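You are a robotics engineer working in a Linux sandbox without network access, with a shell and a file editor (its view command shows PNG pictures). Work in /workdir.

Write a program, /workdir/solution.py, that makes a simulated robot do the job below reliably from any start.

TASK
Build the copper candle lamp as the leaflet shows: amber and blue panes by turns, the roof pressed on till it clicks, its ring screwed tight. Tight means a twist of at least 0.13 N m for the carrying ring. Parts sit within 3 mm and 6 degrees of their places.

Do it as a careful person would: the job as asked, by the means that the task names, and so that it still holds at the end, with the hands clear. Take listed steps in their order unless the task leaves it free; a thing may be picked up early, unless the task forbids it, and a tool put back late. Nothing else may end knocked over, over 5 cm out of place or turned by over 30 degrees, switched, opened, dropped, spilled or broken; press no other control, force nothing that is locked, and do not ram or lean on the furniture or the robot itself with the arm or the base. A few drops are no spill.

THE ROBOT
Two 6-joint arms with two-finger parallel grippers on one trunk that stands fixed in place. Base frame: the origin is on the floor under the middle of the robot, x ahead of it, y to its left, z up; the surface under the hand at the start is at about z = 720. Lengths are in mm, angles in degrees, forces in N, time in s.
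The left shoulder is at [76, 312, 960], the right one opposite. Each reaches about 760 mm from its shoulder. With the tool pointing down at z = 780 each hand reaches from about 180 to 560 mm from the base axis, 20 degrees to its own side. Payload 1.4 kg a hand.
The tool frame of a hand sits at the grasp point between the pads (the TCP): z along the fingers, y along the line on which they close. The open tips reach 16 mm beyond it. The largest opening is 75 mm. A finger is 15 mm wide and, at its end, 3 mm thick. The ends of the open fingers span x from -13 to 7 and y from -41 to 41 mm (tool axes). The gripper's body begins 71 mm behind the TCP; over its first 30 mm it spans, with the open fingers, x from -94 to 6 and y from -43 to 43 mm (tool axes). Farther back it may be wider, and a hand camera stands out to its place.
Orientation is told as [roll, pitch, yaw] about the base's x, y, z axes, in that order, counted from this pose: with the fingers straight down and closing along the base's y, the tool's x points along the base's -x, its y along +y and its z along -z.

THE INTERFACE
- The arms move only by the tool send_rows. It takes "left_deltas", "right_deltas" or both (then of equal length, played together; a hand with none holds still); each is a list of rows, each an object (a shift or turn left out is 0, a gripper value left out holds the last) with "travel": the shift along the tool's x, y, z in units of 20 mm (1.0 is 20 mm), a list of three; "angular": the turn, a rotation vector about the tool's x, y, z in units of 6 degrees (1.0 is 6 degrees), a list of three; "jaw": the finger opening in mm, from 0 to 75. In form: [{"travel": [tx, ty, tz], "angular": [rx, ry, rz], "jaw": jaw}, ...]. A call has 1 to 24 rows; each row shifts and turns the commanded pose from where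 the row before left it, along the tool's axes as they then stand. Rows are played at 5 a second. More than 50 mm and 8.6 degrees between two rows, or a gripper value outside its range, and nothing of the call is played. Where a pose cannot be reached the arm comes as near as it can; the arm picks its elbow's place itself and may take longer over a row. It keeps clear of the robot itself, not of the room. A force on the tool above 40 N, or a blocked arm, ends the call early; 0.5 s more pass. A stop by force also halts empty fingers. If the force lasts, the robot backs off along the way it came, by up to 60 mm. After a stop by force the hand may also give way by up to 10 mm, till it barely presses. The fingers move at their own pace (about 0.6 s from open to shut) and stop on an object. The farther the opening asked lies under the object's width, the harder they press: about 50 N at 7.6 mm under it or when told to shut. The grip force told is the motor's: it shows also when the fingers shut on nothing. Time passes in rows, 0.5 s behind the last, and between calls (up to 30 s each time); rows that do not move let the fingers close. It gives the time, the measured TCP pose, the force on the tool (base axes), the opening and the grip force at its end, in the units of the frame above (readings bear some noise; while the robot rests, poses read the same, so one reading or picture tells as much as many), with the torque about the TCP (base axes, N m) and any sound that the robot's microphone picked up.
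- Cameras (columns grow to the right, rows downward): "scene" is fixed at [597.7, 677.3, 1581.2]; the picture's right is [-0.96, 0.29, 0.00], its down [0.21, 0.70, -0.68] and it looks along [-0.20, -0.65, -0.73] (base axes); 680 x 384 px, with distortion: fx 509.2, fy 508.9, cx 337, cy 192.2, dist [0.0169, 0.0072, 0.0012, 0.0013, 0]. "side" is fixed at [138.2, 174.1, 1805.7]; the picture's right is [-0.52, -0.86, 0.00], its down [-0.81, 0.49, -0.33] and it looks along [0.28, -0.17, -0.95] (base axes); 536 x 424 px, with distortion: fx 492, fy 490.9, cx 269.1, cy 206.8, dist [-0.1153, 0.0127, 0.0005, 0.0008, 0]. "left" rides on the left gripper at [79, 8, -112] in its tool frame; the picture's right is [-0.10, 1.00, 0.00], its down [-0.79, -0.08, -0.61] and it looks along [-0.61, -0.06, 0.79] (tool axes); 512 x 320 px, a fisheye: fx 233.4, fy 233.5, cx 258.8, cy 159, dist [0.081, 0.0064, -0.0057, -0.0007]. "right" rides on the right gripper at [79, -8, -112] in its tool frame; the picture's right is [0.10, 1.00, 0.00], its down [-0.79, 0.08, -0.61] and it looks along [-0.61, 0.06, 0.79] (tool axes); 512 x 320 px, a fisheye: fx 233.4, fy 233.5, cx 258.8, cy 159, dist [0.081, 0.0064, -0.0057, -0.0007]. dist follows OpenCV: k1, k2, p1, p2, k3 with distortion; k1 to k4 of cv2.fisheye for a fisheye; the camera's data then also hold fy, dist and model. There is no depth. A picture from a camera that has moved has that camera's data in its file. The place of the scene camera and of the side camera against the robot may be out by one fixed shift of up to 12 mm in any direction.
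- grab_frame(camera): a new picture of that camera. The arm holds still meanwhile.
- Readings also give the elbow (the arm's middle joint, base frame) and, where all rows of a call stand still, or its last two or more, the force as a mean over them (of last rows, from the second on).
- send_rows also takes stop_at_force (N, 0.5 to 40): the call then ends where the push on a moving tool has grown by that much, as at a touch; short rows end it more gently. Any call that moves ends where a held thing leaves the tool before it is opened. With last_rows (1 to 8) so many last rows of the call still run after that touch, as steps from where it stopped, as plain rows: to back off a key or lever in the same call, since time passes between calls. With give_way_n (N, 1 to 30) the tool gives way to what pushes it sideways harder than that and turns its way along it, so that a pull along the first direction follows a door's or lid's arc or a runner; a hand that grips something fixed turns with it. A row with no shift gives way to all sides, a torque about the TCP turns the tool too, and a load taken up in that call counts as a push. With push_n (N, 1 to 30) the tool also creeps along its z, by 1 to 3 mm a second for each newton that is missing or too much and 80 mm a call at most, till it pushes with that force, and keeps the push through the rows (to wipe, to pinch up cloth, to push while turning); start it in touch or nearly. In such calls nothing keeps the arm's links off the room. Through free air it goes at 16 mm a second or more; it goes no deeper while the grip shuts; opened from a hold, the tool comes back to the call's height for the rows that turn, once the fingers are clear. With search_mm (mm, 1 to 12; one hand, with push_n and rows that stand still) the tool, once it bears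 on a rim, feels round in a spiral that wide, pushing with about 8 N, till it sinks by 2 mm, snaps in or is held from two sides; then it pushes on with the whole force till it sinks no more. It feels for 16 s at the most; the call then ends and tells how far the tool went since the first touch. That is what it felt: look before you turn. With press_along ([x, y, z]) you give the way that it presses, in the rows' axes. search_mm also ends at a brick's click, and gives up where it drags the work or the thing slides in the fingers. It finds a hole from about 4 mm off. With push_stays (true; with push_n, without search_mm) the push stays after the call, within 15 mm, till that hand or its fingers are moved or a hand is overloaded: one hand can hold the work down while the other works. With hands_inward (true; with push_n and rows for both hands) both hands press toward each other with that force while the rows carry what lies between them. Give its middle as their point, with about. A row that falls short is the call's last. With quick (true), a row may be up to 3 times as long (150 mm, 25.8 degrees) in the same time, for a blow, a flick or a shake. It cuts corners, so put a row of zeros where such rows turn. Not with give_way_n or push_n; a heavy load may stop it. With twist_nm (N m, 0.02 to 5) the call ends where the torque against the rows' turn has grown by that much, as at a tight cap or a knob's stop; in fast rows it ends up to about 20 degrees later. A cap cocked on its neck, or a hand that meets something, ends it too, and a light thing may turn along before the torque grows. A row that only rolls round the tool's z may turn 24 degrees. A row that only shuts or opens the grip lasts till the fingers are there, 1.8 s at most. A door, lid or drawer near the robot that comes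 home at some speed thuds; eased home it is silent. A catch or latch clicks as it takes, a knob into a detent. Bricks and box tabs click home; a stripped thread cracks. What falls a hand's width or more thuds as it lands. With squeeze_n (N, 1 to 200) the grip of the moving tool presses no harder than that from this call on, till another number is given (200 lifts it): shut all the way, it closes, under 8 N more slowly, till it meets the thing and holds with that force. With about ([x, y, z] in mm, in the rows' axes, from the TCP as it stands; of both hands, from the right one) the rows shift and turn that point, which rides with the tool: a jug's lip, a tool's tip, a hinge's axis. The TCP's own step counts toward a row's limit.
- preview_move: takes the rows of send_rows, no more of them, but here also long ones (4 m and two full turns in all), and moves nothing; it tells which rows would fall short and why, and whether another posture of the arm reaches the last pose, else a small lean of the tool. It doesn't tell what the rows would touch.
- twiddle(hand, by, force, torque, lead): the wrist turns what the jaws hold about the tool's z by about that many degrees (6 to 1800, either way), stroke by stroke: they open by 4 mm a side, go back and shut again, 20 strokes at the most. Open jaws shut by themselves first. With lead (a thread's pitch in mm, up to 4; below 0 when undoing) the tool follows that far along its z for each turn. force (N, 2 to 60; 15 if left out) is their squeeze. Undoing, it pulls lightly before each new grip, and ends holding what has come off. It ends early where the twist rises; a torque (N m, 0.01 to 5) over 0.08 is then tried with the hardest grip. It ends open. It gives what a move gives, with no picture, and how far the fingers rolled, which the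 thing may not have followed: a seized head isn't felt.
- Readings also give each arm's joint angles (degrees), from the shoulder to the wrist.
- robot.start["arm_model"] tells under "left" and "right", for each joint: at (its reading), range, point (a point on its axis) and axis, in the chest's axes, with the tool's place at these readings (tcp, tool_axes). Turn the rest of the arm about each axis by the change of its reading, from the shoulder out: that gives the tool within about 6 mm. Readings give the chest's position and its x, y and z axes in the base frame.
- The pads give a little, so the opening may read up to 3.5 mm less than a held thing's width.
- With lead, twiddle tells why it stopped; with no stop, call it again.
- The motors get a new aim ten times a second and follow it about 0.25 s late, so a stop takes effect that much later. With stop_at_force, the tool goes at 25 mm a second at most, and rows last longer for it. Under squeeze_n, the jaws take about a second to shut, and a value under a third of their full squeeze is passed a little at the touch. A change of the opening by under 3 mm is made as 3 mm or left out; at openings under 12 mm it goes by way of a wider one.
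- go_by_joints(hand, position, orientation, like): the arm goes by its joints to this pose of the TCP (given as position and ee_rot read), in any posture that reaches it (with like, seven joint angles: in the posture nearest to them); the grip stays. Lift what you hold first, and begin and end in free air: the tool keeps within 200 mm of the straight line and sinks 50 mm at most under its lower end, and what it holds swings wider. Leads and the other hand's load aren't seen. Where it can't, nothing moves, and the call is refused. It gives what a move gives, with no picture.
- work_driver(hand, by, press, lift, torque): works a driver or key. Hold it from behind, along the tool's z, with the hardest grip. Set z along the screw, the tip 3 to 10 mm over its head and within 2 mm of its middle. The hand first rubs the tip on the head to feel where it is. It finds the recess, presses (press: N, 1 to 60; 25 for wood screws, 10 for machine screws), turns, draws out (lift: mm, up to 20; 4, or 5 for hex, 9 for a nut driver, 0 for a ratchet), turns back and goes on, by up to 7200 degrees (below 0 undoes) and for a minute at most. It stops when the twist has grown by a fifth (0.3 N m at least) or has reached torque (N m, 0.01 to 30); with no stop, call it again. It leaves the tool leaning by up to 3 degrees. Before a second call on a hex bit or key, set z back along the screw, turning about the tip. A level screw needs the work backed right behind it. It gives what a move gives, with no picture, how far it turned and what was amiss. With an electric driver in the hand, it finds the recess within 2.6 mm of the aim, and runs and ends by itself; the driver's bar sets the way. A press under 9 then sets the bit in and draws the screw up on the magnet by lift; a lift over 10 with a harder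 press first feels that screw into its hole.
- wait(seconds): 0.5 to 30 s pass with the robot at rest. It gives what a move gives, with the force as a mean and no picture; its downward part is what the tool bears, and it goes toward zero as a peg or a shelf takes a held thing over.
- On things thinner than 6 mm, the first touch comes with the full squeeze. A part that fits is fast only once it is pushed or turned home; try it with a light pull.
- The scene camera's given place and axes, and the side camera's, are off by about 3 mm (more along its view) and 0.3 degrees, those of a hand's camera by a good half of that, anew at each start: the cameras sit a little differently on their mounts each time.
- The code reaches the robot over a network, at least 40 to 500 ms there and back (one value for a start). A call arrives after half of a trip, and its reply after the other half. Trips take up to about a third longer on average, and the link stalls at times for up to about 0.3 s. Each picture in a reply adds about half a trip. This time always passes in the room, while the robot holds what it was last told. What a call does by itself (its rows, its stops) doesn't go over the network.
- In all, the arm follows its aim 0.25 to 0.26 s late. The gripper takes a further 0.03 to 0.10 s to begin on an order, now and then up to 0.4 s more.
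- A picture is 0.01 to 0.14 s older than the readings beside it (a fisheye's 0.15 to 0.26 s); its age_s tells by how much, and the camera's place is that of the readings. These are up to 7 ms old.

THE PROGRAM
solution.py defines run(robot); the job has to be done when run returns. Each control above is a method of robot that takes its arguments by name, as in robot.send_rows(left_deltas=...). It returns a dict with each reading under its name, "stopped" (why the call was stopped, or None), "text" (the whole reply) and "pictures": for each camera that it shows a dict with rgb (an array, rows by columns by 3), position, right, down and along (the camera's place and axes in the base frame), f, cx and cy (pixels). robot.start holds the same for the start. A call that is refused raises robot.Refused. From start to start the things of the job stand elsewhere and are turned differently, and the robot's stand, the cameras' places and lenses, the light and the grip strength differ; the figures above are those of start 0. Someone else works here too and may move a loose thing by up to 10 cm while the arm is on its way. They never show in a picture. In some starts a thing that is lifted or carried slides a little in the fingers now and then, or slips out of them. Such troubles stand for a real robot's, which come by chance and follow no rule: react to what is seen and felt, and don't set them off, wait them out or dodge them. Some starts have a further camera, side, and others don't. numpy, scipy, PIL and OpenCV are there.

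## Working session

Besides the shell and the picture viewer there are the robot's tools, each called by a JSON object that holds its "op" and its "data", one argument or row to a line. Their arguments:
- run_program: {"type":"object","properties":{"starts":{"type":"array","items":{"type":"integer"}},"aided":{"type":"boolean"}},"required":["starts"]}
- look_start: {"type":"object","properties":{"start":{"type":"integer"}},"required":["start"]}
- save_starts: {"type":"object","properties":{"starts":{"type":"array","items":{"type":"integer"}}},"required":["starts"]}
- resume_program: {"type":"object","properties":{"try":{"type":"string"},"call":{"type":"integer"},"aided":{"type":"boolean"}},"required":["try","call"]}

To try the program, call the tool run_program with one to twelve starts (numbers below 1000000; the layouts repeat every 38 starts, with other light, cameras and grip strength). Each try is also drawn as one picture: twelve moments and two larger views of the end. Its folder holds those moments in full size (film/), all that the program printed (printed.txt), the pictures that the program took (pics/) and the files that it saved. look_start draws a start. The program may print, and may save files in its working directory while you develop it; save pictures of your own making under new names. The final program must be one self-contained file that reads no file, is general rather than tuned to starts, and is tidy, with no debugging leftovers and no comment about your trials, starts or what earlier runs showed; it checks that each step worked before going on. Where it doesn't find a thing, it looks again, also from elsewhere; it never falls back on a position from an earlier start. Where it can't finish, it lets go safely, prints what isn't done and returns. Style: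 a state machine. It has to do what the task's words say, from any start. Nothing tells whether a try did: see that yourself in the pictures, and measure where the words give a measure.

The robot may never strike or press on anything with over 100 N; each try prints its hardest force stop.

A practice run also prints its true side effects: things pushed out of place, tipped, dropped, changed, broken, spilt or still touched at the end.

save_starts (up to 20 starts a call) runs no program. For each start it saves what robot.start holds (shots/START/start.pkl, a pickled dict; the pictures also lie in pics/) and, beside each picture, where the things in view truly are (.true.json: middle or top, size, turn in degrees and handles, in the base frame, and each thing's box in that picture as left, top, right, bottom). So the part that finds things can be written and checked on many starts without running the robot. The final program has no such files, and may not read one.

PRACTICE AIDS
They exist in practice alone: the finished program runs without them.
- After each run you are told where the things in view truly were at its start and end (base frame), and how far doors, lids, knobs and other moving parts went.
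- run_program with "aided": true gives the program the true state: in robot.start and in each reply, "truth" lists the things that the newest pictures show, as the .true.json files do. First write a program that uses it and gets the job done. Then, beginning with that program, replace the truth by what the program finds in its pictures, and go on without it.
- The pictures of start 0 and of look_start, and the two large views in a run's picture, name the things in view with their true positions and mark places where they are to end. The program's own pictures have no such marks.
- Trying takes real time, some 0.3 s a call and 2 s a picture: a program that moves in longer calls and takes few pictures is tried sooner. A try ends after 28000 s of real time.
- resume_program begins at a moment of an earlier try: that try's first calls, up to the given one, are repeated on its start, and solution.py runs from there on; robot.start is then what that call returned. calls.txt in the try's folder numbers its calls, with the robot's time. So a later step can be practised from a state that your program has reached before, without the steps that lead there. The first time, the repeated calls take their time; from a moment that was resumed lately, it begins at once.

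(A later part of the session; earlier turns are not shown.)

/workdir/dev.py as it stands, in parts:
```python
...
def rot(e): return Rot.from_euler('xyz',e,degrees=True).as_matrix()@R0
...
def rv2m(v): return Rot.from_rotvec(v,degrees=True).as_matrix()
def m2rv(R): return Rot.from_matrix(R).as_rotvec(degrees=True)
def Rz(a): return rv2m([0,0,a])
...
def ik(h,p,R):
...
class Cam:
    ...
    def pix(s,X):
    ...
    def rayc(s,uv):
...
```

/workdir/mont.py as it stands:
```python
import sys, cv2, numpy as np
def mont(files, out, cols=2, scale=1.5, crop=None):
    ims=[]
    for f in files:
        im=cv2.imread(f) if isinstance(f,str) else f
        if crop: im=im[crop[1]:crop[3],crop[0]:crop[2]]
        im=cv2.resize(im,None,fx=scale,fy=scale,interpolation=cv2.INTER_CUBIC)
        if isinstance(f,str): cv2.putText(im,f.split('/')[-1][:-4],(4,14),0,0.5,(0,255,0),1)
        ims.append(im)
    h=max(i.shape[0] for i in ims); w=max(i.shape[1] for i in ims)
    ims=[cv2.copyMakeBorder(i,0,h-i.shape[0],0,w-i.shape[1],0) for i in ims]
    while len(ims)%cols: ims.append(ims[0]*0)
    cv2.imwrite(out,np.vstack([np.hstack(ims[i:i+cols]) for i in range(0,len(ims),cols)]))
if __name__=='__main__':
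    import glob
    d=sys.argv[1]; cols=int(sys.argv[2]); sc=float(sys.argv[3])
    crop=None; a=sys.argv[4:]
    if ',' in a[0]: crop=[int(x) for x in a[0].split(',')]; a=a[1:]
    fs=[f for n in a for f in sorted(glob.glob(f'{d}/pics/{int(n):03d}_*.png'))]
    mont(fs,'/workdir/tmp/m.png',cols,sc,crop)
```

View /workdir/tmp/m.png

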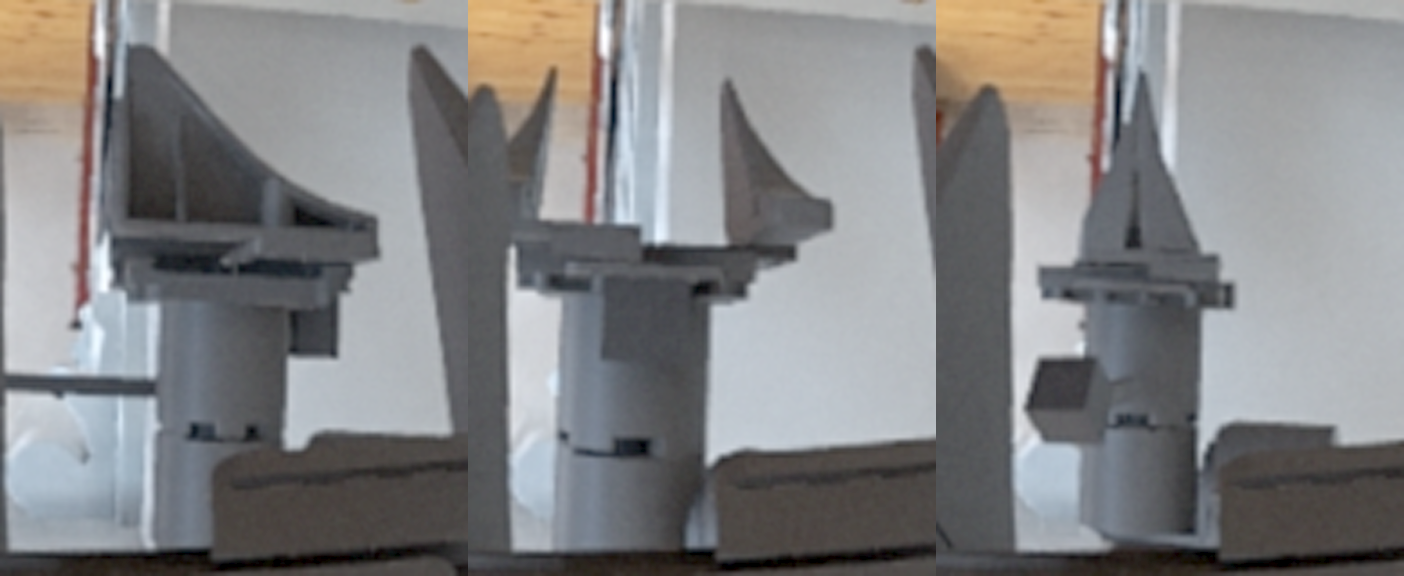

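View /workdir/tmp/m2.png

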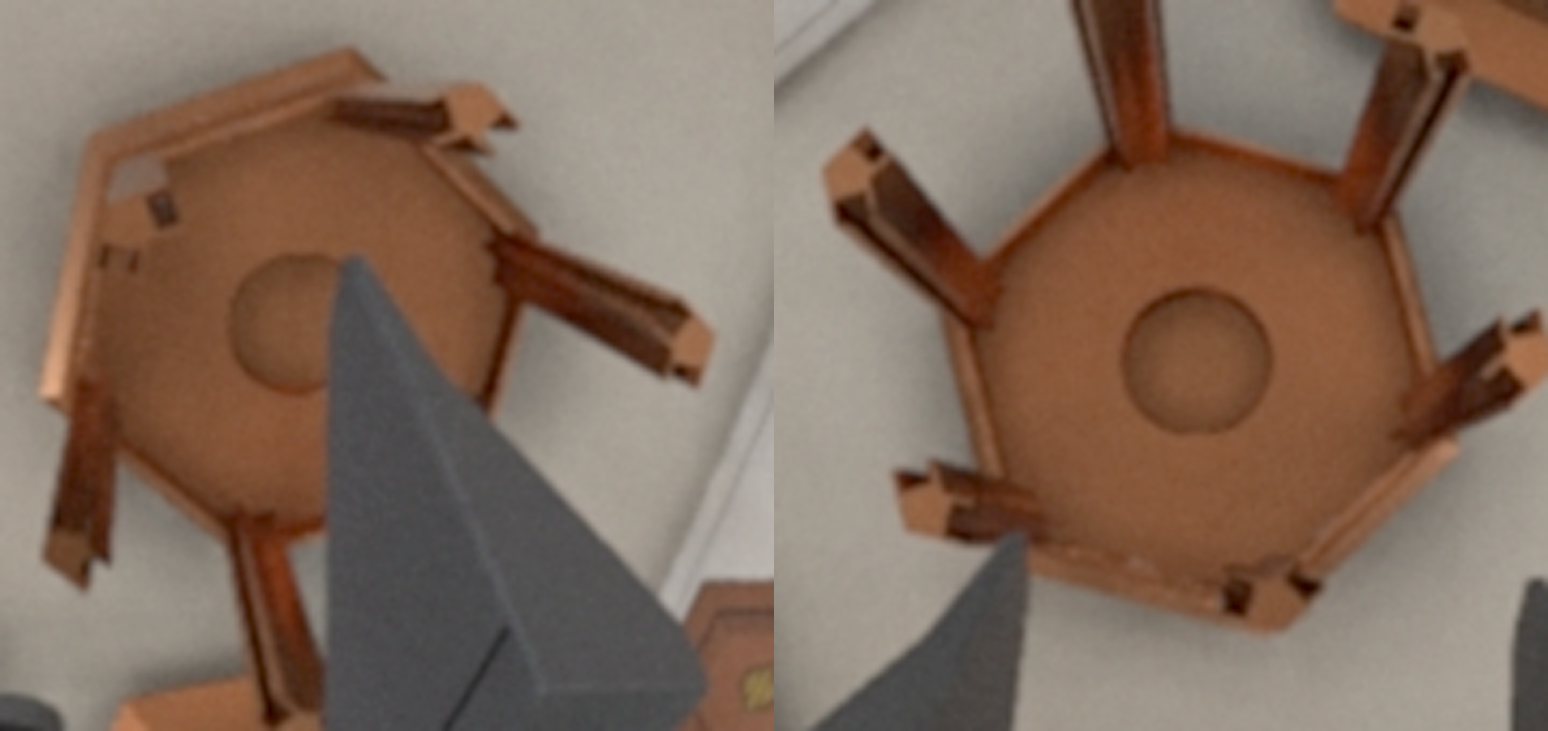

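```bash
cd /workdir; python3 -c "
from mont import *
mont([f'shots/{s}/pics/000_right.png' for s in (1,3,5,7,9,13,14,18,20,22,25,27,28,31,34,36)],'tmp/m.png',4,0.75)
mont([f'shots/{s}/pics/000_side.png' for s in (1,3,7,9,13,14,18,20,25,28,31,36)],'tmp/m2.png',4,0.72)
"
```

```text
(no output)
```

View /workdir/tmp/m.png

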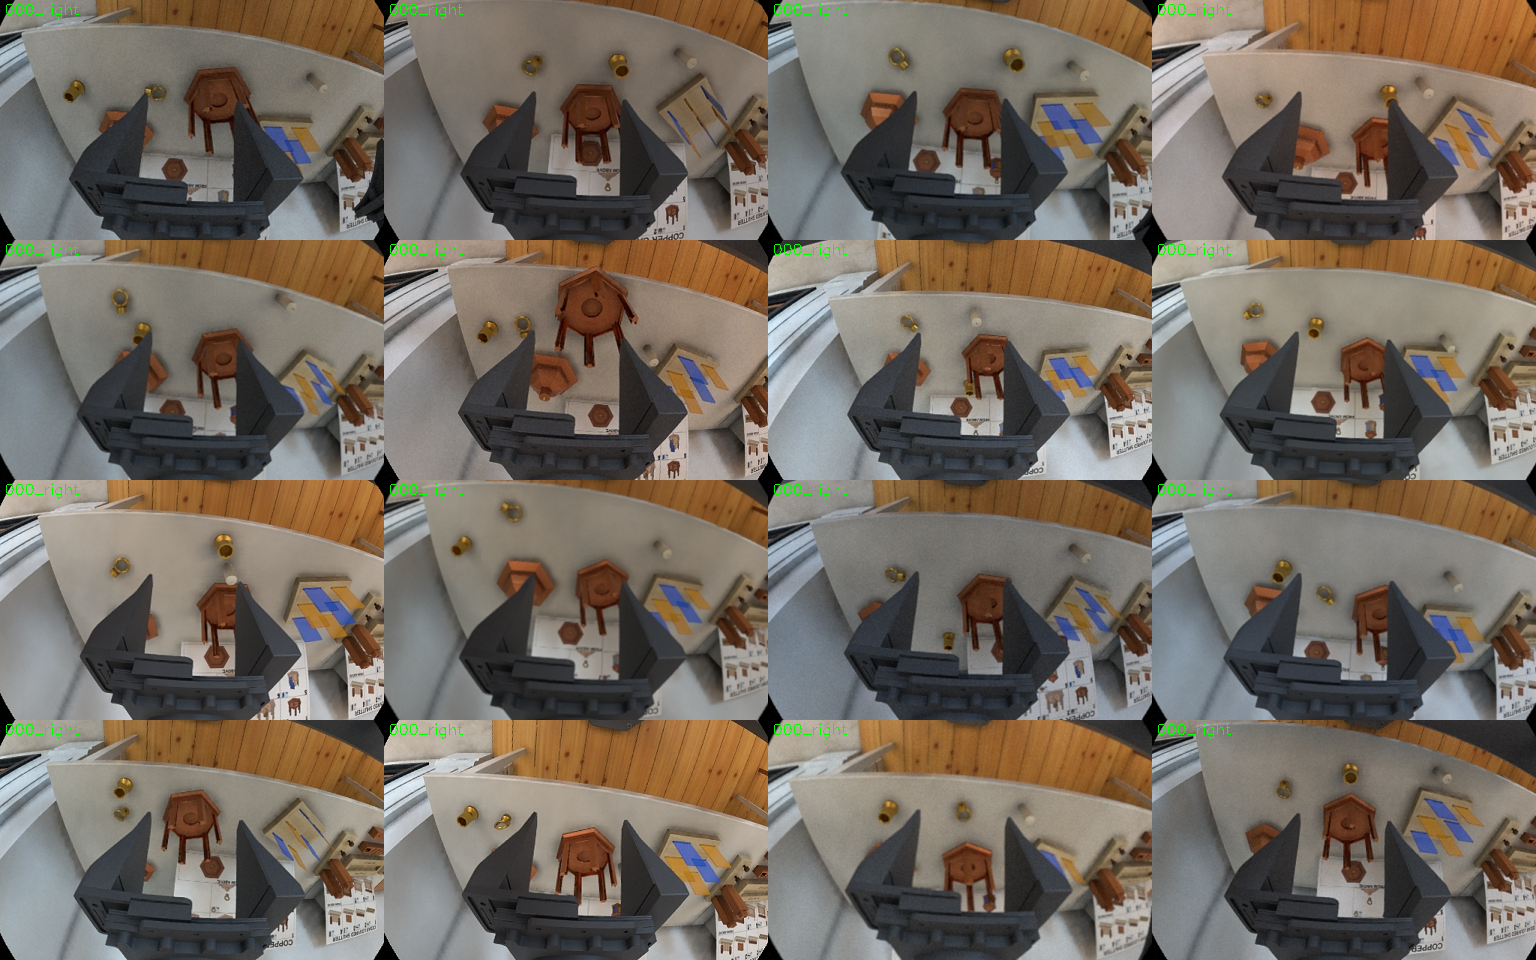

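View /workdir/tmp/m2.png

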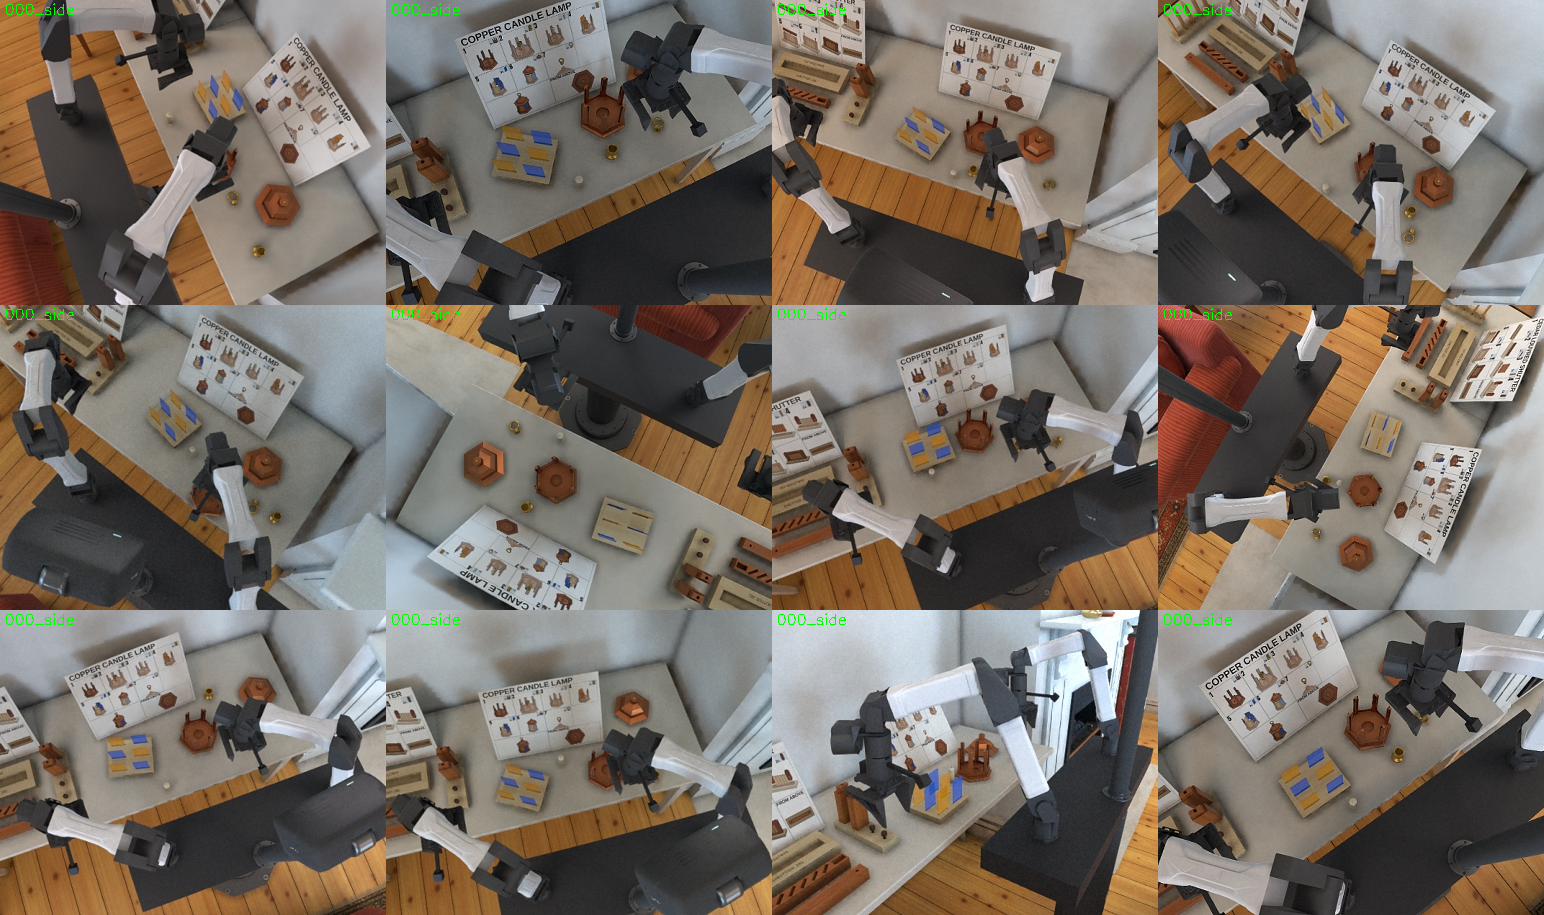

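```bash
cd /workdir
python3 - <<'EOF'
import pickle, numpy as np
S=set()
for s in range(38):
    d=pickle.load(open(f'/workdir/shots/{s}/start.pkl','rb'))
    p=d['pictures']['right']; q=d['pictures']['left']
    S.add((p['f'],p['cx'],p['cy'],tuple(p['dist']),q['f'],q['cx'],p['rgb'].shape))
print(len(S)); print(list(S)[:6])
EOF
cat > vis.py <<'EOF'
from dev import *
from scipy import ndimage as ndi
def hexa(a,z,n=6):
    t=np.radians(np.arange(n)*360/n); r=a/np.cos(np.pi/n)
    return np.c_[r*np.cos(t),r*np.sin(t),np.full(n,z)]
def disc(r,z,n=24):
    t=np.radians(np.arange(n)*360/n); return np.c_[r*np.cos(t),r*np.sin(t),np.full(n,z)]
def frame_model(ao=62,ai=52,e=22,z1=6,a2=64,z2=10,a3=62,z3=20,a0=68,H=120):
    P=[np.r_[hexa(a0,0),hexa(a0,z1),hexa(a2,z2)],np.r_[hexa(a3,1),hexa(a3,z3)]]
    c=np.array([[ao,e],[ai,e]]); 
    sec=np.r_[c@Rz(-30)[:2,:2].T,(c*[1,-1])@Rz(30)[:2,:2].T,[[ao/np.cos(np.pi/6),0]]]
    post=np.r_[np.c_[sec,np.full(5,5.)],np.c_[sec,np.full(5,H)]]
    return P+[post@Rz(60*k).T for k in range(6)]
def balance(rgb):
    im=rgb.astype(np.float32); s=im[::4,::4].reshape(-1,3); mx=s.max(1); mn=s.min(1)
    sel=(mx>90)&(mx<245)&((mx-mn)<0.25*mx)
    w=np.median(s[sel],0) if sel.sum()>200 else np.full(3,150.)
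    return im/w.astype(np.float32)
def ramp(x,a,b): return np.clip((x-a)/(b-a),0,1)
def hsv(im):
    h=cv2.cvtColor(np.ascontiguousarray(im,np.float32),cv2.COLOR_RGB2HSV); return h[...,0],h[...,1],h[...,2]
def copper(im):
    h,s,v=hsv(im); h=(h+180)%360-180
    return ramp(h,-8,2)*ramp(h,29,23)*ramp(s,.2,.4)*ramp(v,.05,.12)
def brass(im):
    h,s,v=hsv(im); return ramp(h,28,35)*ramp(h,62,54)*ramp(s,.25,.5)*ramp(v,.05,.12)
def blue(im):
    h,s,v=hsv(im); return ramp(h,200,215)*ramp(h,260,245)*ramp(s,.25,.4)*ramp(v,.3,.45)
def silhouette(pieces,R,t,step=2.5,f=233.,holders=()):
    """outline samples: object points, outward normal tips (camera frame)"""
    X=[p@R.T+t for p in pieces]; c=np.concatenate(X).mean(0); z=c/np.linalg.norm(c)
    x=np.cross([0,1,0],z); x/=np.linalg.norm(x); V=np.c_[x,np.cross(z,x),z]
    X=[x@V for x in X]; U=[2*f*x[:,:2]/np.maximum(x[:,2:],5) for x in X]
    lo=np.maximum(np.concatenate(U).min(0),-1200)-8; hi=np.minimum(np.concatenate(U).max(0),1200)+8
    mask=np.zeros((int(hi[1]-lo[1])+1,int(hi[0]-lo[0])+1),np.uint8)
    A=[];B=[];Ua=[];Ub=[];Za=[];Zb=[]
    for p,x,u in zip(pieces,X,U):
        i=cv2.convexHull(u.astype(np.float32),returnPoints=False)[:,0]; j=np.roll(i,-1)
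        cv2.fillConvexPoly(mask,np.round((u[i]-lo)*16).astype(np.int32),1,shift=4)
        A.append(p[i]);B.append(p[j]);Ua.append(u[i]);Ub.append(u[j])
    A,B,Ua,Ub=map(np.concatenate,(A,B,Ua,Ub))
    L=np.linalg.norm(Ub-Ua,axis=1); cum=np.r_[0,np.cumsum(L)]
    s=np.arange(step,cum[-1],2*step); k=np.searchsorted(cum,s)-1; w=((s-cum[k])/L[k])[:,None]
    P=A[k]*(1-w)+B[k]*w; x=(P@R.T+t)@V; u=2*f*x[:,:2]/np.maximum(x[:,2:],5)
    d=(Ub-Ua)[k]/L[k,None]; n=np.c_[d[:,1],-d[:,0]]
    ok=np.ones(len(P),bool)
    for o in (2,5):
        q=np.round(u+o*n-lo).astype(int); ins=(q>=0).all(1)&(q<mask.shape[::-1]).all(1)
        ok&=ins; ok[ins]&=mask[q[ins,1],q[ins,0]]==0
    return P[ok],((B-A)[k]/np.linalg.norm((B-A)[k],axis=1)[:,None])[ok]
def sample(im,uv):
    return cv2.remap(im,uv[...,0].astype(np.float32),uv[...,1].astype(np.float32),cv2.INTER_LINEAR,borderMode=cv2.BORDER_REPLICATE)
def edges(cam,im,cls,P,T,R,t,reach):
    X=P@R.T+t; u=cam.pix(X); d=cam.pix(X+T@R.T*.3)-u; d/=np.linalg.norm(d,axis=1)[:,None]+1e-9
    n=np.c_[d[:,1],-d[:,0]]
    o=np.arange(-reach-2.5,reach+2.51,.5)
    g=u[:,None]+o[None,:,None]*n[:,None]
    pr=(sample(im,g)*2+sample(im,g+d[:,None])+sample(im,g-d[:,None]))/4
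    c=cls(pr)
    K=5; inn=c[:,1:-2*K+1]; out=c[:,2*K:]
    dv=pr[:,2*K-2:-2]-pr[:,2:-2*K+2]
    gr=np.linalg.norm(pr[:,K+1:-K+1]-pr[:,K-1:-K-1],axis=2)
    dark=ramp(pr[:,2*K:].max(2),.62,.45)*ramp(hsv(pr[:,2*K:])[1],.35,.25)
    sc=gr*inn*(1-out)*(1-dark)*np.exp(-.5*(o[K:-K]/(reach*.9))**2)
    i=sc.argmax(1); r=np.arange(len(i)); best=sc[r,i]
    # climb to the gradient's peak
    for _ in range(3):
        i=np.clip(i,1,gr.shape[1]-2); i=i+np.argmax(np.c_[gr[r,i-1],gr[r,i],gr[r,i+1]],1)-1
    i=np.clip(i,1,gr.shape[1]-2); a,b,cc=gr[r,i-1],gr[r,i],gr[r,i+1]
    off=o[K:-K][i]+.5*np.clip(.5*(a-cc)/np.minimum(a-2*b+cc,-1e-6),-1,1)
    H,W=im.shape[:2]; inside=(u>3).all(1)&(u[:,0]<W-4)&(u[:,1]<H-4)
    w=ramp(best,.015,.06)*inside
    return u+off[:,None]*n,n,w
def fit(cam,im,cls,pieces,R,t,reaches=(10,7,5,3,2,2),sig=(8,8,8,30,30,30)):
    R0_,t0=R,t; x=np.zeros(6); sig=np.array(sig,float)
    def pose(x): return rv2m(x[:3])@R0_,t0+x[3:]
    for reach in reaches:
        R,t=pose(x); P,T=silhouette(pieces,R,t); e,n,w=edges(cam,im,cls,P,T,R,t,reach)
        def res(x):
            R,t=pose(x); return ((cam.pix(P@R.T+t)-e)*n).sum(1)
        for it in range(4):
            r=res(x); J=np.stack([(res(x+d*1e-3)-r)/1e-3 for d in np.eye(6)],1)
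            s=max(.4,reach*.5/(1+it)); ww=w/(1+(r/s)**2)**2/ (s*s)
            A=J.T@(J*ww[:,None])+np.diag(sig**-2); x=x-np.linalg.solve(A,J.T@(ww*r)+x/sig**2)
    r=res(x); R,t=pose(x)
    return dict(R=R,t=t,P=P,e=e,n=n,w=w,r=r,good=float(((abs(r)<1)*w).sum()/len(r)),rms=float(np.sqrt((w*np.minimum(r*r,1)).sum()/w.sum())))
def coarse(cam,cmap,pieces,R,t,reach=40):
    P,T=silhouette(pieces,R,t); X=P@R.T+t; u=cam.pix(X); d=cam.pix(X+T@R.T*.3)-u; d/=np.linalg.norm(d,axis=1)[:,None]+1e-9
    n=np.c_[d[:,1],-d[:,0]]; m=cv2.GaussianBlur(cmap,(0,0),1.5)
    sh=np.stack(np.meshgrid(np.arange(-reach,reach+1,2.),np.arange(-reach,reach+1,2.)),-1).reshape(-1,1,2)
    sc=(sample(m,u-3*n+sh)-sample(m,u+3*n+sh)).mean(1); k=sc.argmax()
    c=u.mean(0); a=cam.rayc(c); b=cam.rayc(c+sh[k,0]); Q=Rot.from_rotvec(np.cross(a,b)).as_matrix()
    return Q@R,Q@t,sc[k]
def draw(cam,f,scale=3,pad=15):
    u=cam.pix(f['P']@f['R'].T+f['t']); H,W=cam.rgb.shape[:2]
    x0,y0=np.maximum(u.min(0)-pad,0).astype(int); x1,y1=np.minimum(u.max(0)+pad,[W,H]).astype(int)
    im=cv2.resize(cam.rgb[y0:y1,x0:x1,::-1],None,fx=scale,fy=scale,interpolation=cv2.INTER_CUBIC)
    for p,w,r in zip(u,f['w'],f['r']):
        q=((p-[x0,y0]+.5)*scale-.5).round().astype(int); cv2.circle(im,tuple(map(int,q)),1,(0,255,0) if w>.3 and abs(r)<1 else (255,0,255),-1)
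    return im
EOF
cat > t1.py <<'EOF'
from vis import *
from mont import mont
from scipy.optimize import least_squares
L=[l for l in pickle.load(open('runs/005_start0/log.pkl','rb')) if l['tag']=='frame']
par=dict(ao=62,ai=52,e=22,z1=6,a2=64,z2=10,a3=62,z3=20)
Ro=Rz(-144); to=np.array([514,-77,720.])
V=[]
for l in L:
    cam=Cam(l['pic']); im=balance(cam.rgb)
    R,t,sc=coarse(cam,copper(im),frame_model(**par),cam.R.T@Ro,cam.R.T@(to-cam.pos))
    V.append([cam,im,R,t])
for rnd in range(6):
    F=[fit(c,im,copper,frame_model(**par),R,t,reaches=(10,7,5,3,2,2) if rnd==0 else (3,2)) for c,im,R,t in V]
    for v,f in zip(V,F): v[2:]=f['R'],f['t']
    print(par,np.round([f['good'] for f in F],2),np.mean([f['rms'] for f in F]))
    # shape update via pattern search
    def cost(p):
        m=frame_model(**p); c=0
        for cam,im,R,t in V:
            f=fit(cam,im,copper,m,R,t,reaches=(2,)); c+=f['rms']
        return c
    c0=cost(par); st=[2,1,1,.5,.5,.3][rnd]
    for k in par:
        for d in (st,-st):
            imp=False
            while True:
                q=dict(par); q[k]+=d; c=cost(q)
                if c<c0: par,c0,imp=q,c,True
                else: break
            if imp: break
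pickle.dump((par,[(v[2],v[3]) for v in V]),open('tmp/f.pkl','wb'))
mont([draw(v[0],f) for v,f in zip(V,F)][1::2],'tmp/m.png',3,1)
for l,(cam,im,R,t) in zip(L,V):
    Rc=Ro@R.T; pc=to-Rc@t; Q=Rc@cam.R.T
    tcp=np.array(l['state']['right_position']); true=pc+Q@(tcp-cam.pos); Rt=rot(l['state']['right_ee_rot'])
    print(ik('right',tcp,Rt).round(),'rot err',m2rv(Q),'in tool',Rt.T@m2rv(Q),'tcp err',true-tcp)
EOF
time python3 t1.py
```

```text
1
[(233.4, 258.8, 159.0, (np.float64(0.081), np.float64(0.0064), np.float64(-0.0057), np.float64(-0.0007)), 233.4, 258.8, (320, 512, 3))]
{'ao': 62, 'ai': 52, 'e': 22, 'z1': 6, 'a2': 64, 'z2': 10, 'a3': 62, 'z3': 20} [0.3  0.4  0.38 0.36 0.43 0.38 0.46 0.36 0.5  0.47 0.37 0.43] 0.6428543574595486
{'ao': 68, 'ai': 50, 'e': 22, 'z1': 4, 'a2': 62, 'z2': 10, 'a3': 62, 'z3': 20} [0.33 0.32 0.23 0.3  0.42 0.43 0.3  0.4  0.46 0.26 0.23 0.34] 0.5516767602290903
{'ao': 68, 'ai': 50, 'e': 22, 'z1': 5, 'a2': 62, 'z2': 12, 'a3': 62, 'z3': 20} [0.32 0.33 0.26 0.3  0.41 0.43 0.33 0.39 0.46 0.29 0.22 0.35] 0.5392318312260583
{'ao': 68, 'ai': 50, 'e': 23, 'z1': 6, 'a2': 64, 'z2': 12, 'a3': 63, 'z3': 20} [0.32 0.37 0.29 0.31 0.41 0.45 0.33 0.41 0.47 0.34 0.27 0.36] 0.5354405129281038
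{'ao': 68.5, 'ai': 49.5, 'e': 22.5, 'z1': 6, 'a2': 64, 'z2': 12, 'a3': 62.0, 'z3': 20} [0.34 0.32 0.3  0.3  0.42 0.43 0.35 0.4  0.46 0.31 0.2  0.37] 0.5225453122511408
{'ao': 68.5, 'ai': 49.5, 'e': 22.5, 'z1': 5.5, 'a2': 63.5, 'z2': 12, 'a3': 62.0, 'z3': 20.5} [0.33 0.33 0.28 0.3  0.41 0.44 0.35 0.41 0.45 0.29 0.22 0.36] 0.5246810547514024
[ 35.  49.  56.  78.  -3. 103.] rot err [-1.93 -2.34  1.15] in tool [-1.51 -2.71 -0.97] tcp err [ -0.91   1.73 -15.54]
[18. 44. 74. 63. 24. 98.] rot err [-0.53 -0.23  0.77] in tool [ 0.17 -0.62 -0.72] tcp err [ 2.17 -1.05  1.33]
[32. 45. 62. 75. -2. 87.] rot err [-6.88 -7.48 -2.03] in tool [-2.13 -9.86  2.36] tcp err [-15.19  22.04 -16.14]
[21. 51. 61. 71. 18. 73.] rot err [ 1.47 -0.53  0.1 ] in tool [-1.24  0.85 -0.45] tcp err [ 0.72 -6.53 -0.4 ]
[34. 46. 59. 74. -2. 51.] rot err [-0.18  1.52  1.07] in tool [ 0.59  1.38 -1.11] tcp err [ 5.72 -1.93 -1.87]
[35. 42. 69. 63. -6. 22.] rot err [-1.48  2.83  0.42] in tool [ 0.76  3.04 -0.72] tcp err [7.78 0.78 0.38]
[ 35.  36.  76.  62.  -7. -18.] rot err [-1.61 -0.76 -0.09] in tool [ 1.57  0.83 -0.15] tcp err [-6.5   0.88  9.69]
[ 37.  49.  59.  70.  -8. -40.] rot err [-1.13  0.21  0.47] in tool [ 0.09  1.08 -0.6 ] tcp err [ 1.1  -0.59 -0.75]
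[ 31.  37.  74.  61.  -4. -82.] rot err [-1.81 -0.15  0.73] in tool [-0.54  1.59 -1.01] tcp err [-1.09  2.15  0.27]
[ 44.  58.  47.  81. -19. -63.] rot err [-1.43  0.65  1.65] in tool [-0.43  1.07 -1.96] tcp err [2.41 1.38 3.3 ]
[  34.   44.   68.   62.   -1. -103.] rot err [-0.77 -0.22  0.15] in tool [-0.4   0.67 -0.23] tcp err [ 0.04 -2.27  4.76]
[ 47.  48.  71.  62. -29. -89.] rot err [-0.21 -0.51  1.02] in tool [ 0.67  0.53 -0.79] tcp err [-0.12 -1.77  4.71]
real	0m4.961s
user	0m4.943s
sys	0m0.200s
```

View /workdir/tmp/m.png

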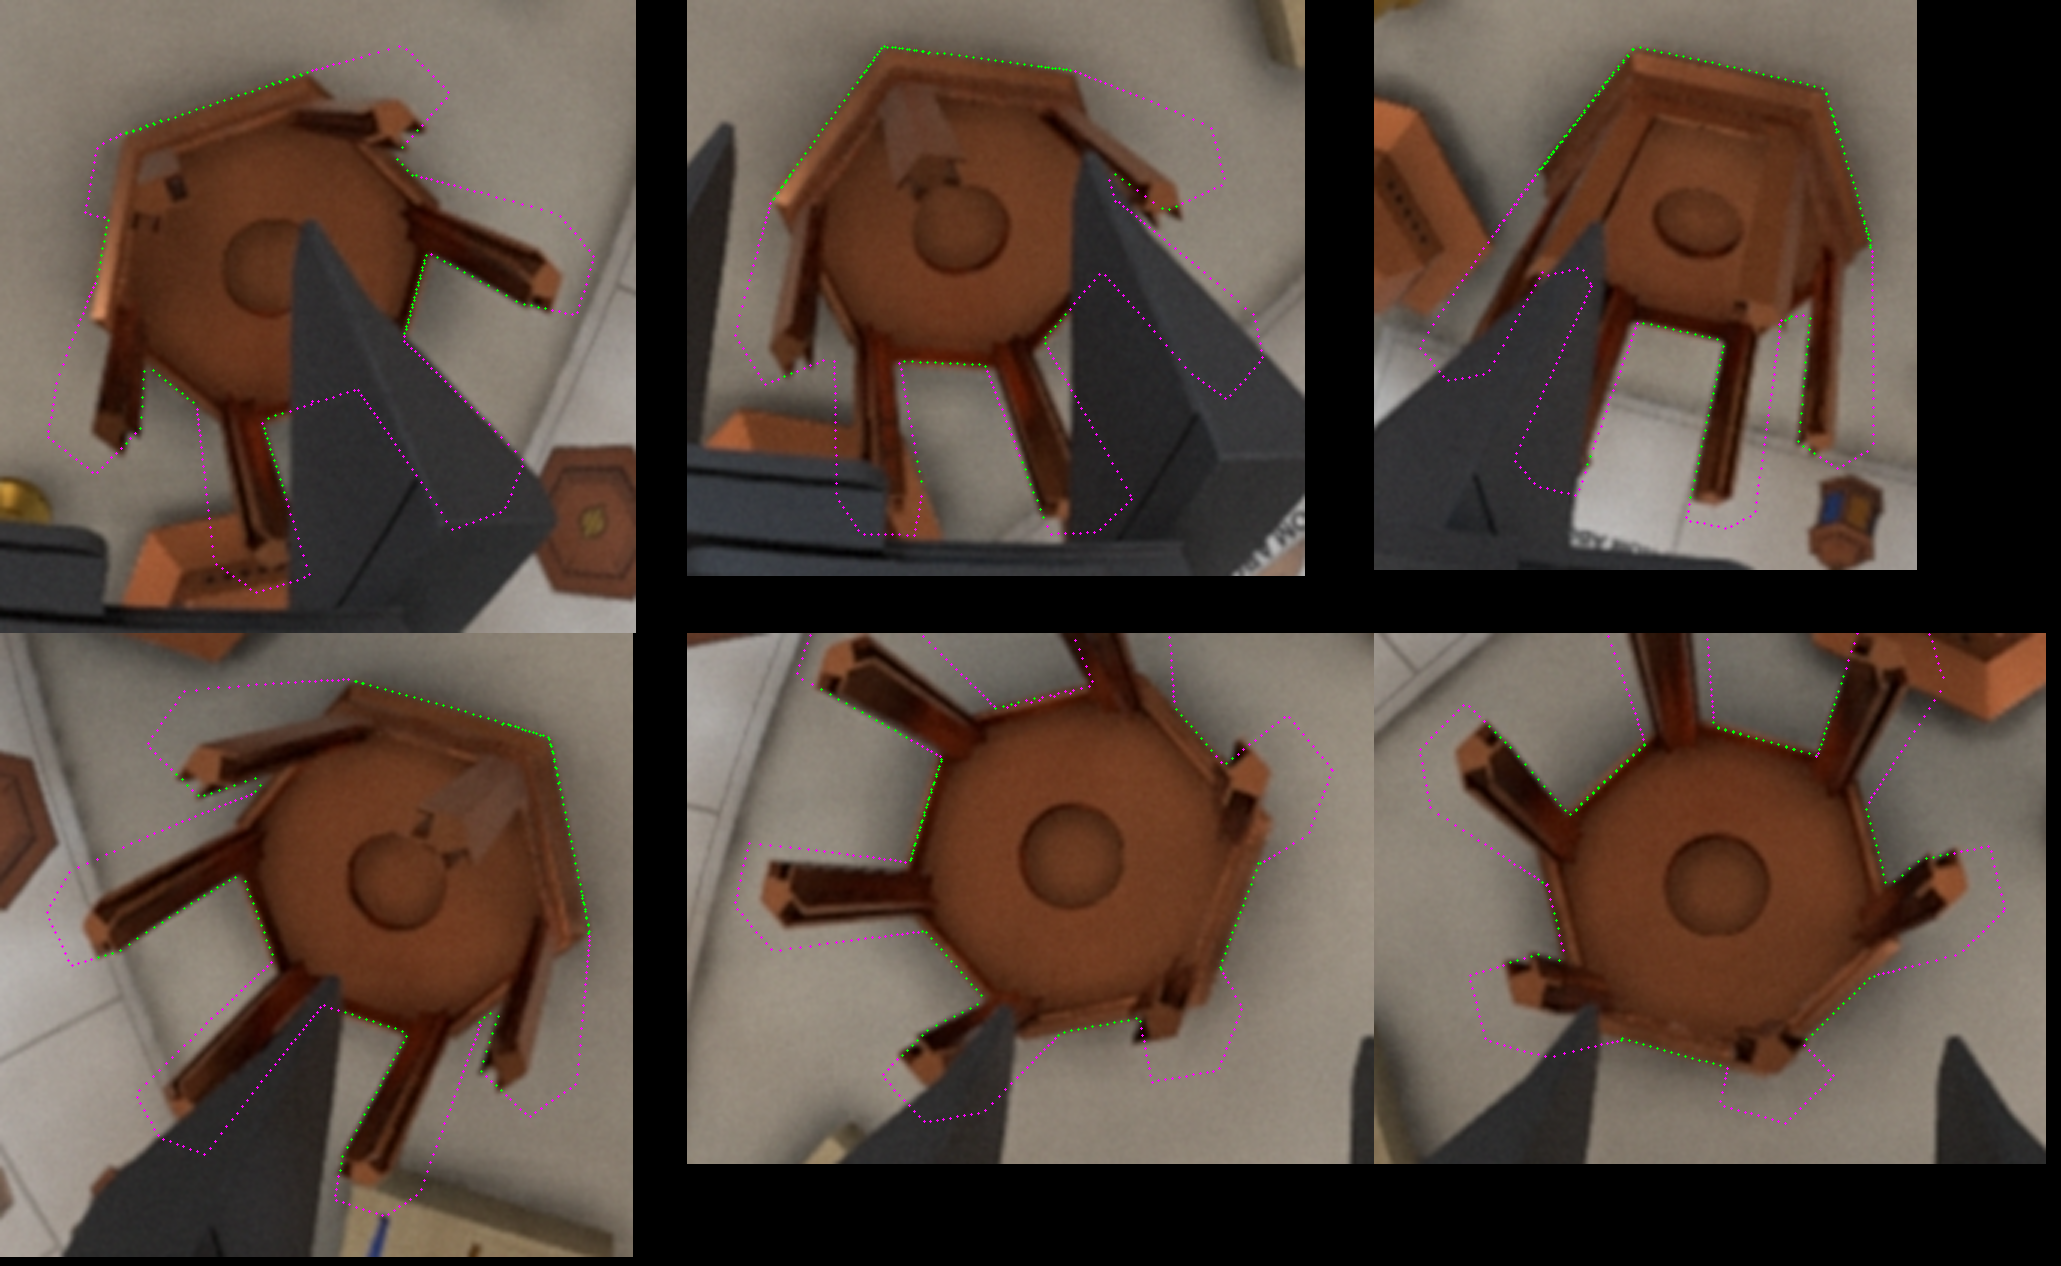

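```bash
cd /workdir; sed -i "s/^par=dict(.*/par=dict(ao=58,ai=49,e=22,z1=6,a2=63,z2=10,a3=59,z3=20,a0=68,H=120)/; s/c+=f\['rms'\]/c-=(f['w']*np.exp(-f['r']**2\/.5)).mean()/; s/st=\[2,1,1,.5,.5,.3\]/st=[1,1,.5,.5,.3,.2]/; s/for k in par:/for k in list(par)[:-1]:/; s/\[1::2\],'tmp\/m.png',3,1/[1::2],'tmp\/m.png',3,.75/" t1.py; time python3 t1.py
```

```text
{'ao': 58, 'ai': 49, 'e': 22, 'z1': 6, 'a2': 63, 'z2': 10, 'a3': 59, 'z3': 20, 'a0': 68, 'H': 120} [0.31 0.55 0.47 0.47 0.55 0.51 0.57 0.56 0.63 0.66 0.53 0.55] 0.6378066590401706
{'ao': 56, 'ai': 49, 'e': 22, 'z1': 0, 'a2': 61, 'z2': 10, 'a3': 60, 'z3': 20, 'a0': 68, 'H': 120} [0.45 0.64 0.57 0.61 0.8  0.74 0.8  0.82 0.91 0.83 0.69 0.77] 0.46199497462598643
{'ao': 56, 'ai': 49, 'e': 22, 'z1': -1, 'a2': 59, 'z2': 10, 'a3': 60, 'z3': 20, 'a0': 68, 'H': 120} [0.41 0.65 0.54 0.63 0.79 0.74 0.81 0.82 0.9  0.84 0.71 0.77] 0.4501114720677833
{'ao': 56, 'ai': 49, 'e': 22.5, 'z1': -1.5, 'a2': 59, 'z2': 10, 'a3': 60, 'z3': 20, 'a0': 68, 'H': 120} [0.41 0.67 0.55 0.61 0.79 0.75 0.81 0.82 0.91 0.84 0.72 0.79] 0.44609769327007753
{'ao': 56.5, 'ai': 49, 'e': 22.5, 'z1': -2.0, 'a2': 59, 'z2': 10.5, 'a3': 60, 'z3': 20, 'a0': 68, 'H': 120} [0.42 0.68 0.55 0.63 0.76 0.73 0.81 0.84 0.89 0.84 0.76 0.83] 0.41079160240223
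{'ao': 56.5, 'ai': 48.7, 'e': 22.5, 'z1': -1.4, 'a2': 59, 'z2': 10.5, 'a3': 60, 'z3': 20, 'a0': 68, 'H': 120} [0.43 0.68 0.54 0.64 0.77 0.74 0.79 0.85 0.9  0.86 0.74 0.82] 0.4105315047136844
[ 35.  49.  56.  78.  -3. 103.] rot err [-1.87 -0.99  0.64] in tool [-0.25 -2.12 -0.56] tcp err [  2.93   2.57 -14.66]
[18. 44. 74. 63. 24. 98.] rot err [-0.5  -0.05  0.59] in tool [ 0.26 -0.54 -0.48] tcp err [ 2.85 -1.03 -4.32]
[32. 45. 62. 75. -2. 87.] rot err [0.66 1.19 0.77] in tool [ 0.57  1.2  -0.82] tcp err [ 6.41 -2.87 -4.07]
[21. 51. 61. 71. 18. 73.] rot err [-0.56  0.57  0.65] in tool [ 0.95 -0.06 -0.38] tcp err [ 4.04 -1.69 -4.79]
[34. 46. 59. 74. -2. 51.] rot err [-0.02  2.46  0.88] in tool [ 0.73  2.32 -0.93] tcp err [ 8.53 -1.97 -2.08]
[35. 42. 69. 63. -6. 22.] rot err [-1.21  2.82  0.7 ] in tool [ 0.46  2.96 -0.96] tcp err [ 8.05 -0.41 -2.04]
[ 35.  36.  76.  62.  -7. -18.] rot err [-1.86  1.7   0.39] in tool [-0.28  2.42 -0.73] tcp err [ 5.11  2.04 -1.51]
[ 37.  49.  59.  70.  -8. -40.] rot err [-1.47  0.75  0.63] in tool [-0.35  1.51 -0.84] tcp err [ 2.63  0.22 -3.03]
[ 31.  37.  74.  61.  -4. -82.] rot err [-2.1  -0.04  0.84] in tool [-0.75  1.8  -1.15] tcp err [-0.72  3.22 -3.83]
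[ 44.  58.  47.  81. -19. -63.] rot err [-0.49  0.07  1.  ] in tool [ 0.13  0.4  -1.03] tcp err [ 1.01 -0.38 -2.92]
[  34.   44.   68.   62.   -1. -103.] rot err [-1.54 -0.66  0.51] in tool [-0.65  1.49 -0.67] tcp err [-0.41 -1.06 -4.51]
[ 47.  48.  71.  62. -29. -89.] rot err [-0.46 -0.15  0.83] in tool [ 0.21  0.44 -0.83] tcp err [ 0.73 -1.42 -1.81]
real	0m5.038s
user	0m5.210s
sys	0m0.052s
```

View /workdir/tmp/m.png

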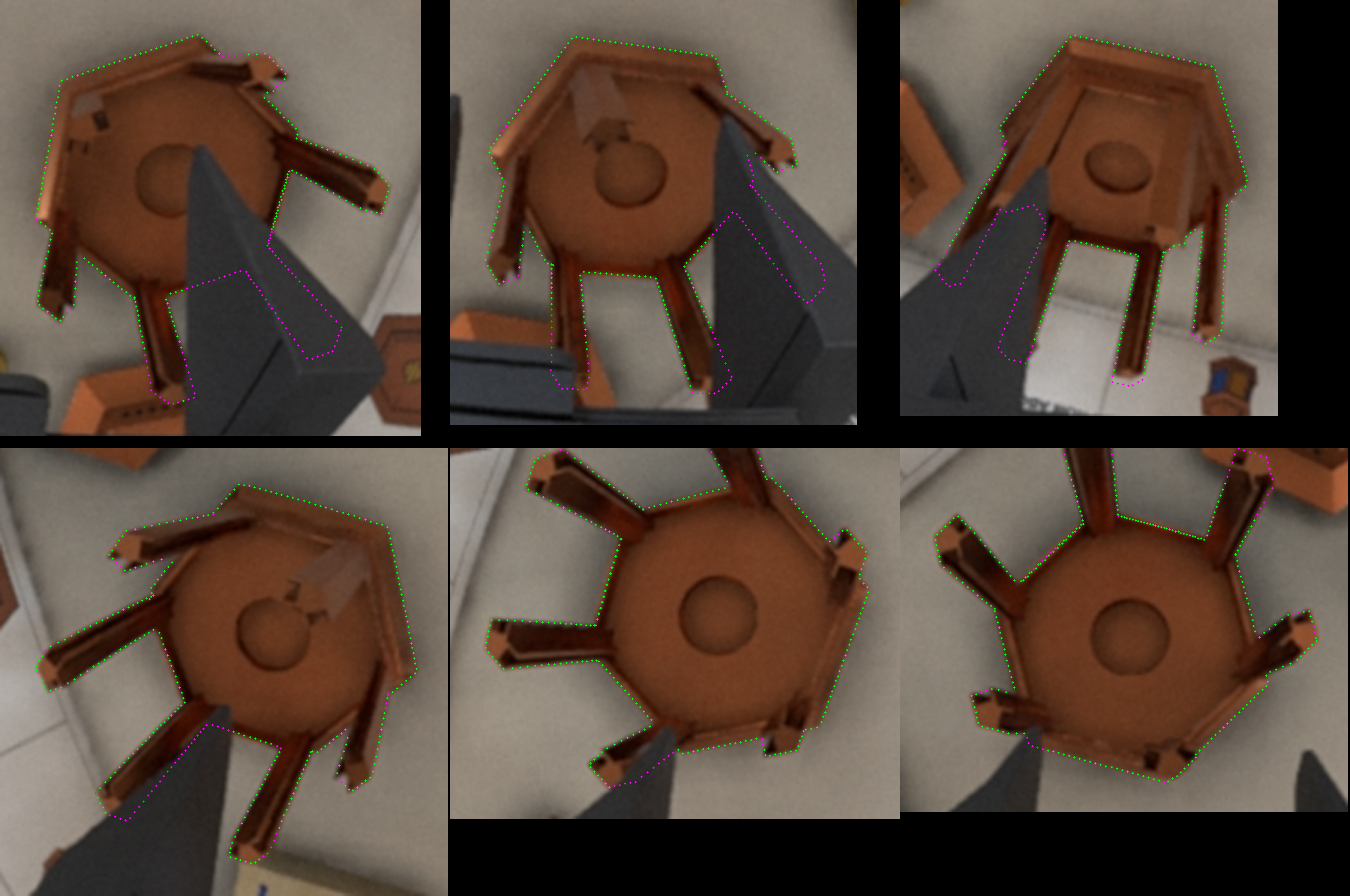

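```bash
cd /workdir; python3 - <<'EOF'
s=open('vis.py').read()
s=s.replace("def silhouette(pieces,R,t,step=2.5,f=233.,holders=()):","def silhouette(pieces,R,t,step=2.5,f=233.,idx=False):")
s=s.replace("A=[];B=[];Ua=[];Ub=[];Za=[];Zb=[]","A=[];B=[];Ua=[];Ub=[];I=[];J=[];n0=0")
s=s.replace("Ua.append(u[i]);Ub.append(u[j])","Ua.append(u[i]);Ub.append(u[j]);I.append(i+n0);J.append(j+n0);n0+=len(p)")
s=s.replace("    return P[ok],((B-A)","    if idx: return P[ok],((B-A)[k]/np.linalg.norm((B-A)[k],axis=1)[:,None])[ok],np.concatenate(I)[k][ok],np.concatenate(J)[k][ok],w[ok]\n    return P[ok],((B-A)")
s+='''
def bundle(V,model,par,free,cls,reaches=(4,3,3,2,2,2,2),prior=.05,rsig=8):
    """V: list of [cam,im,R,t]; joint fit of shape parameters, an edge bias and poses"""
    par=dict(par); bias=0.; nf=len(free)
    for reach in reaches:
        N=nf+1+6*len(V); A=np.zeros((N,N)); g=np.zeros(N); m=model(**par); vert=np.concatenate(m)
        dv=[np.concatenate(model(**{**par,k:par[k]+1e-3}))-vert for k in free]; st=[]
        for vi,(cam,im,R,t) in enumerate(V):
            P,T,I,J,w_=silhouette(m,R,t,idx=True,step=1.5); e,n,w=edges(cam,im,cls,P,T,R,t,reach)
            f=lambda P,R,t: ((cam.pix(P@R.T+t)-e)*n).sum(1)
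            r=f(P,R,t); cols=[(f(P+d[I]*(1-w_)+d[J]*w_,R,t)-r)/1e-3 for d in dv]+[np.ones(len(r))]
            cols+=[(f(P,rv2m(d*1e-3)@R,t)-r)/1e-3 for d in np.eye(3)]+[(f(P,R,t+d*1e-3)-r)/1e-3 for d in np.eye(3)]
            Jm=np.stack(cols,1); r=r+bias; s=max(.45,reach*.25); ww=w/(1+(r/s)**2)**2
            ix=np.r_[np.arange(nf+1),nf+1+6*vi+np.arange(6)]
            A[np.ix_(ix,ix)]+=Jm.T@(Jm*ww[:,None]); g[ix]+=Jm.T@(ww*r); st.append(((w*(abs(r)<1)).mean(),np.sqrt((w*np.minimum(r*r,1)).sum()/w.sum())))
        A[np.arange(N),np.arange(N)]+=prior; x=-np.linalg.solve(A,g)
        for k,d in zip(free,x): par[k]+=float(np.clip(d*1.3,-2,2))
        bias+=x[nf]
        for vi,v in enumerate(V): d=x[nf+1+6*vi:][:6]*1.3; v[2]=rv2m(d[:3])@v[2]; v[3]=v[3]+d[3:]
    print({k:round(v,1) for k,v in par.items()},'bias %.2f'%bias,'good/rms',np.mean(st,0)); print('sd',dict(zip(free,(.4*np.sqrt(np.diag(np.linalg.inv(A))[:nf])).round(2).tolist())))
    return par
'''
open('vis.py','w').write(s)
EOF
cat > t1.py <<'EOF'
from vis import *
from mont import mont
L=[(l['pic'],-144,[514,-77,720.]) for l in pickle.load(open('runs/005_start0/log.pkl','rb')) if l['tag']=='frame']
L+=[(l['pictures']['right'],-146,[460,-56,720.]) for l in pickle.load(open('runs/003_start0/log.pkl','rb'))[:8]]
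L+=[(l['pic'],-144,[514,-77,720.]) for l in pickle.load(open('runs/005_start0/log.pkl','rb')) if l['tag']=='hand'][:1]
L+=[(pickle.load(open('runs/003_start0/log.pkl','rb'))[i]['pictures']['right'],-146,[460,-56,720.]) for i in (15,16,21)]
par=dict(ao=56,ai=48,e=22,z1=5,a2=61,z2=12,a3=58,z3=22,a0=68,H=120)
V=[]
for pic,yaw,to in L:
    cam=Cam(pic); im=balance(cam.rgb); Ro=Rz(yaw); to=np.array(to)
    R,t,sc=coarse(cam,copper(im),frame_model(**par),cam.R.T@Ro,cam.R.T@(to-cam.pos))
    f=fit(cam,im,copper,frame_model(**par),R,t,sig=(2,2,2,6,6,6))
    V.append([cam,im,f['R'],f['t']])
for _ in range(4): par=bundle(V,frame_model,par,['ao','ai','e','z1','a2','z2','a3','z3','H'],copper)
F=[fit(c,im,copper,frame_model(**par),R,t,reaches=(2,2)) for c,im,R,t in V]
pickle.dump((par,V),open('tmp/f.pkl','wb'))
mont([draw(V[i][0],F[i]) for i in (0,5,15,20,21,23)],'tmp/m.png',3,1)
for (pic,yaw,to),(cam,im,R,t),f in zip(L,V,F):
    Rc=Rz(yaw)@R.T; pc=to-Rc@t; Q=Rc@cam.R.T
    print('rot err',m2rv(Q),'cam err',pc-cam.pos,'%.2f %.2f'%(f['good'],f['rms']))
EOF
time python3 t1.py
```

```text
Traceback (most recent call last):
  File "/workdir/t1.py", line 6, in <module>
    L+=[(pickle.load(open('runs/003_start0/log.pkl','rb'))[i]['pictures']['right'],-146,[460,-56,720.]) for i in (15,16,21)]
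         ~~~~~~~~~~~~~~~~~~~~~~~~~~~~~~~~~~~~~~~~~~~~~~~~~~~~~~~~~~~~~~~~^^^^^^^^^
KeyError: 'right'

real	0m0.266s
user	0m0.412s
sys	0m0.044s
```

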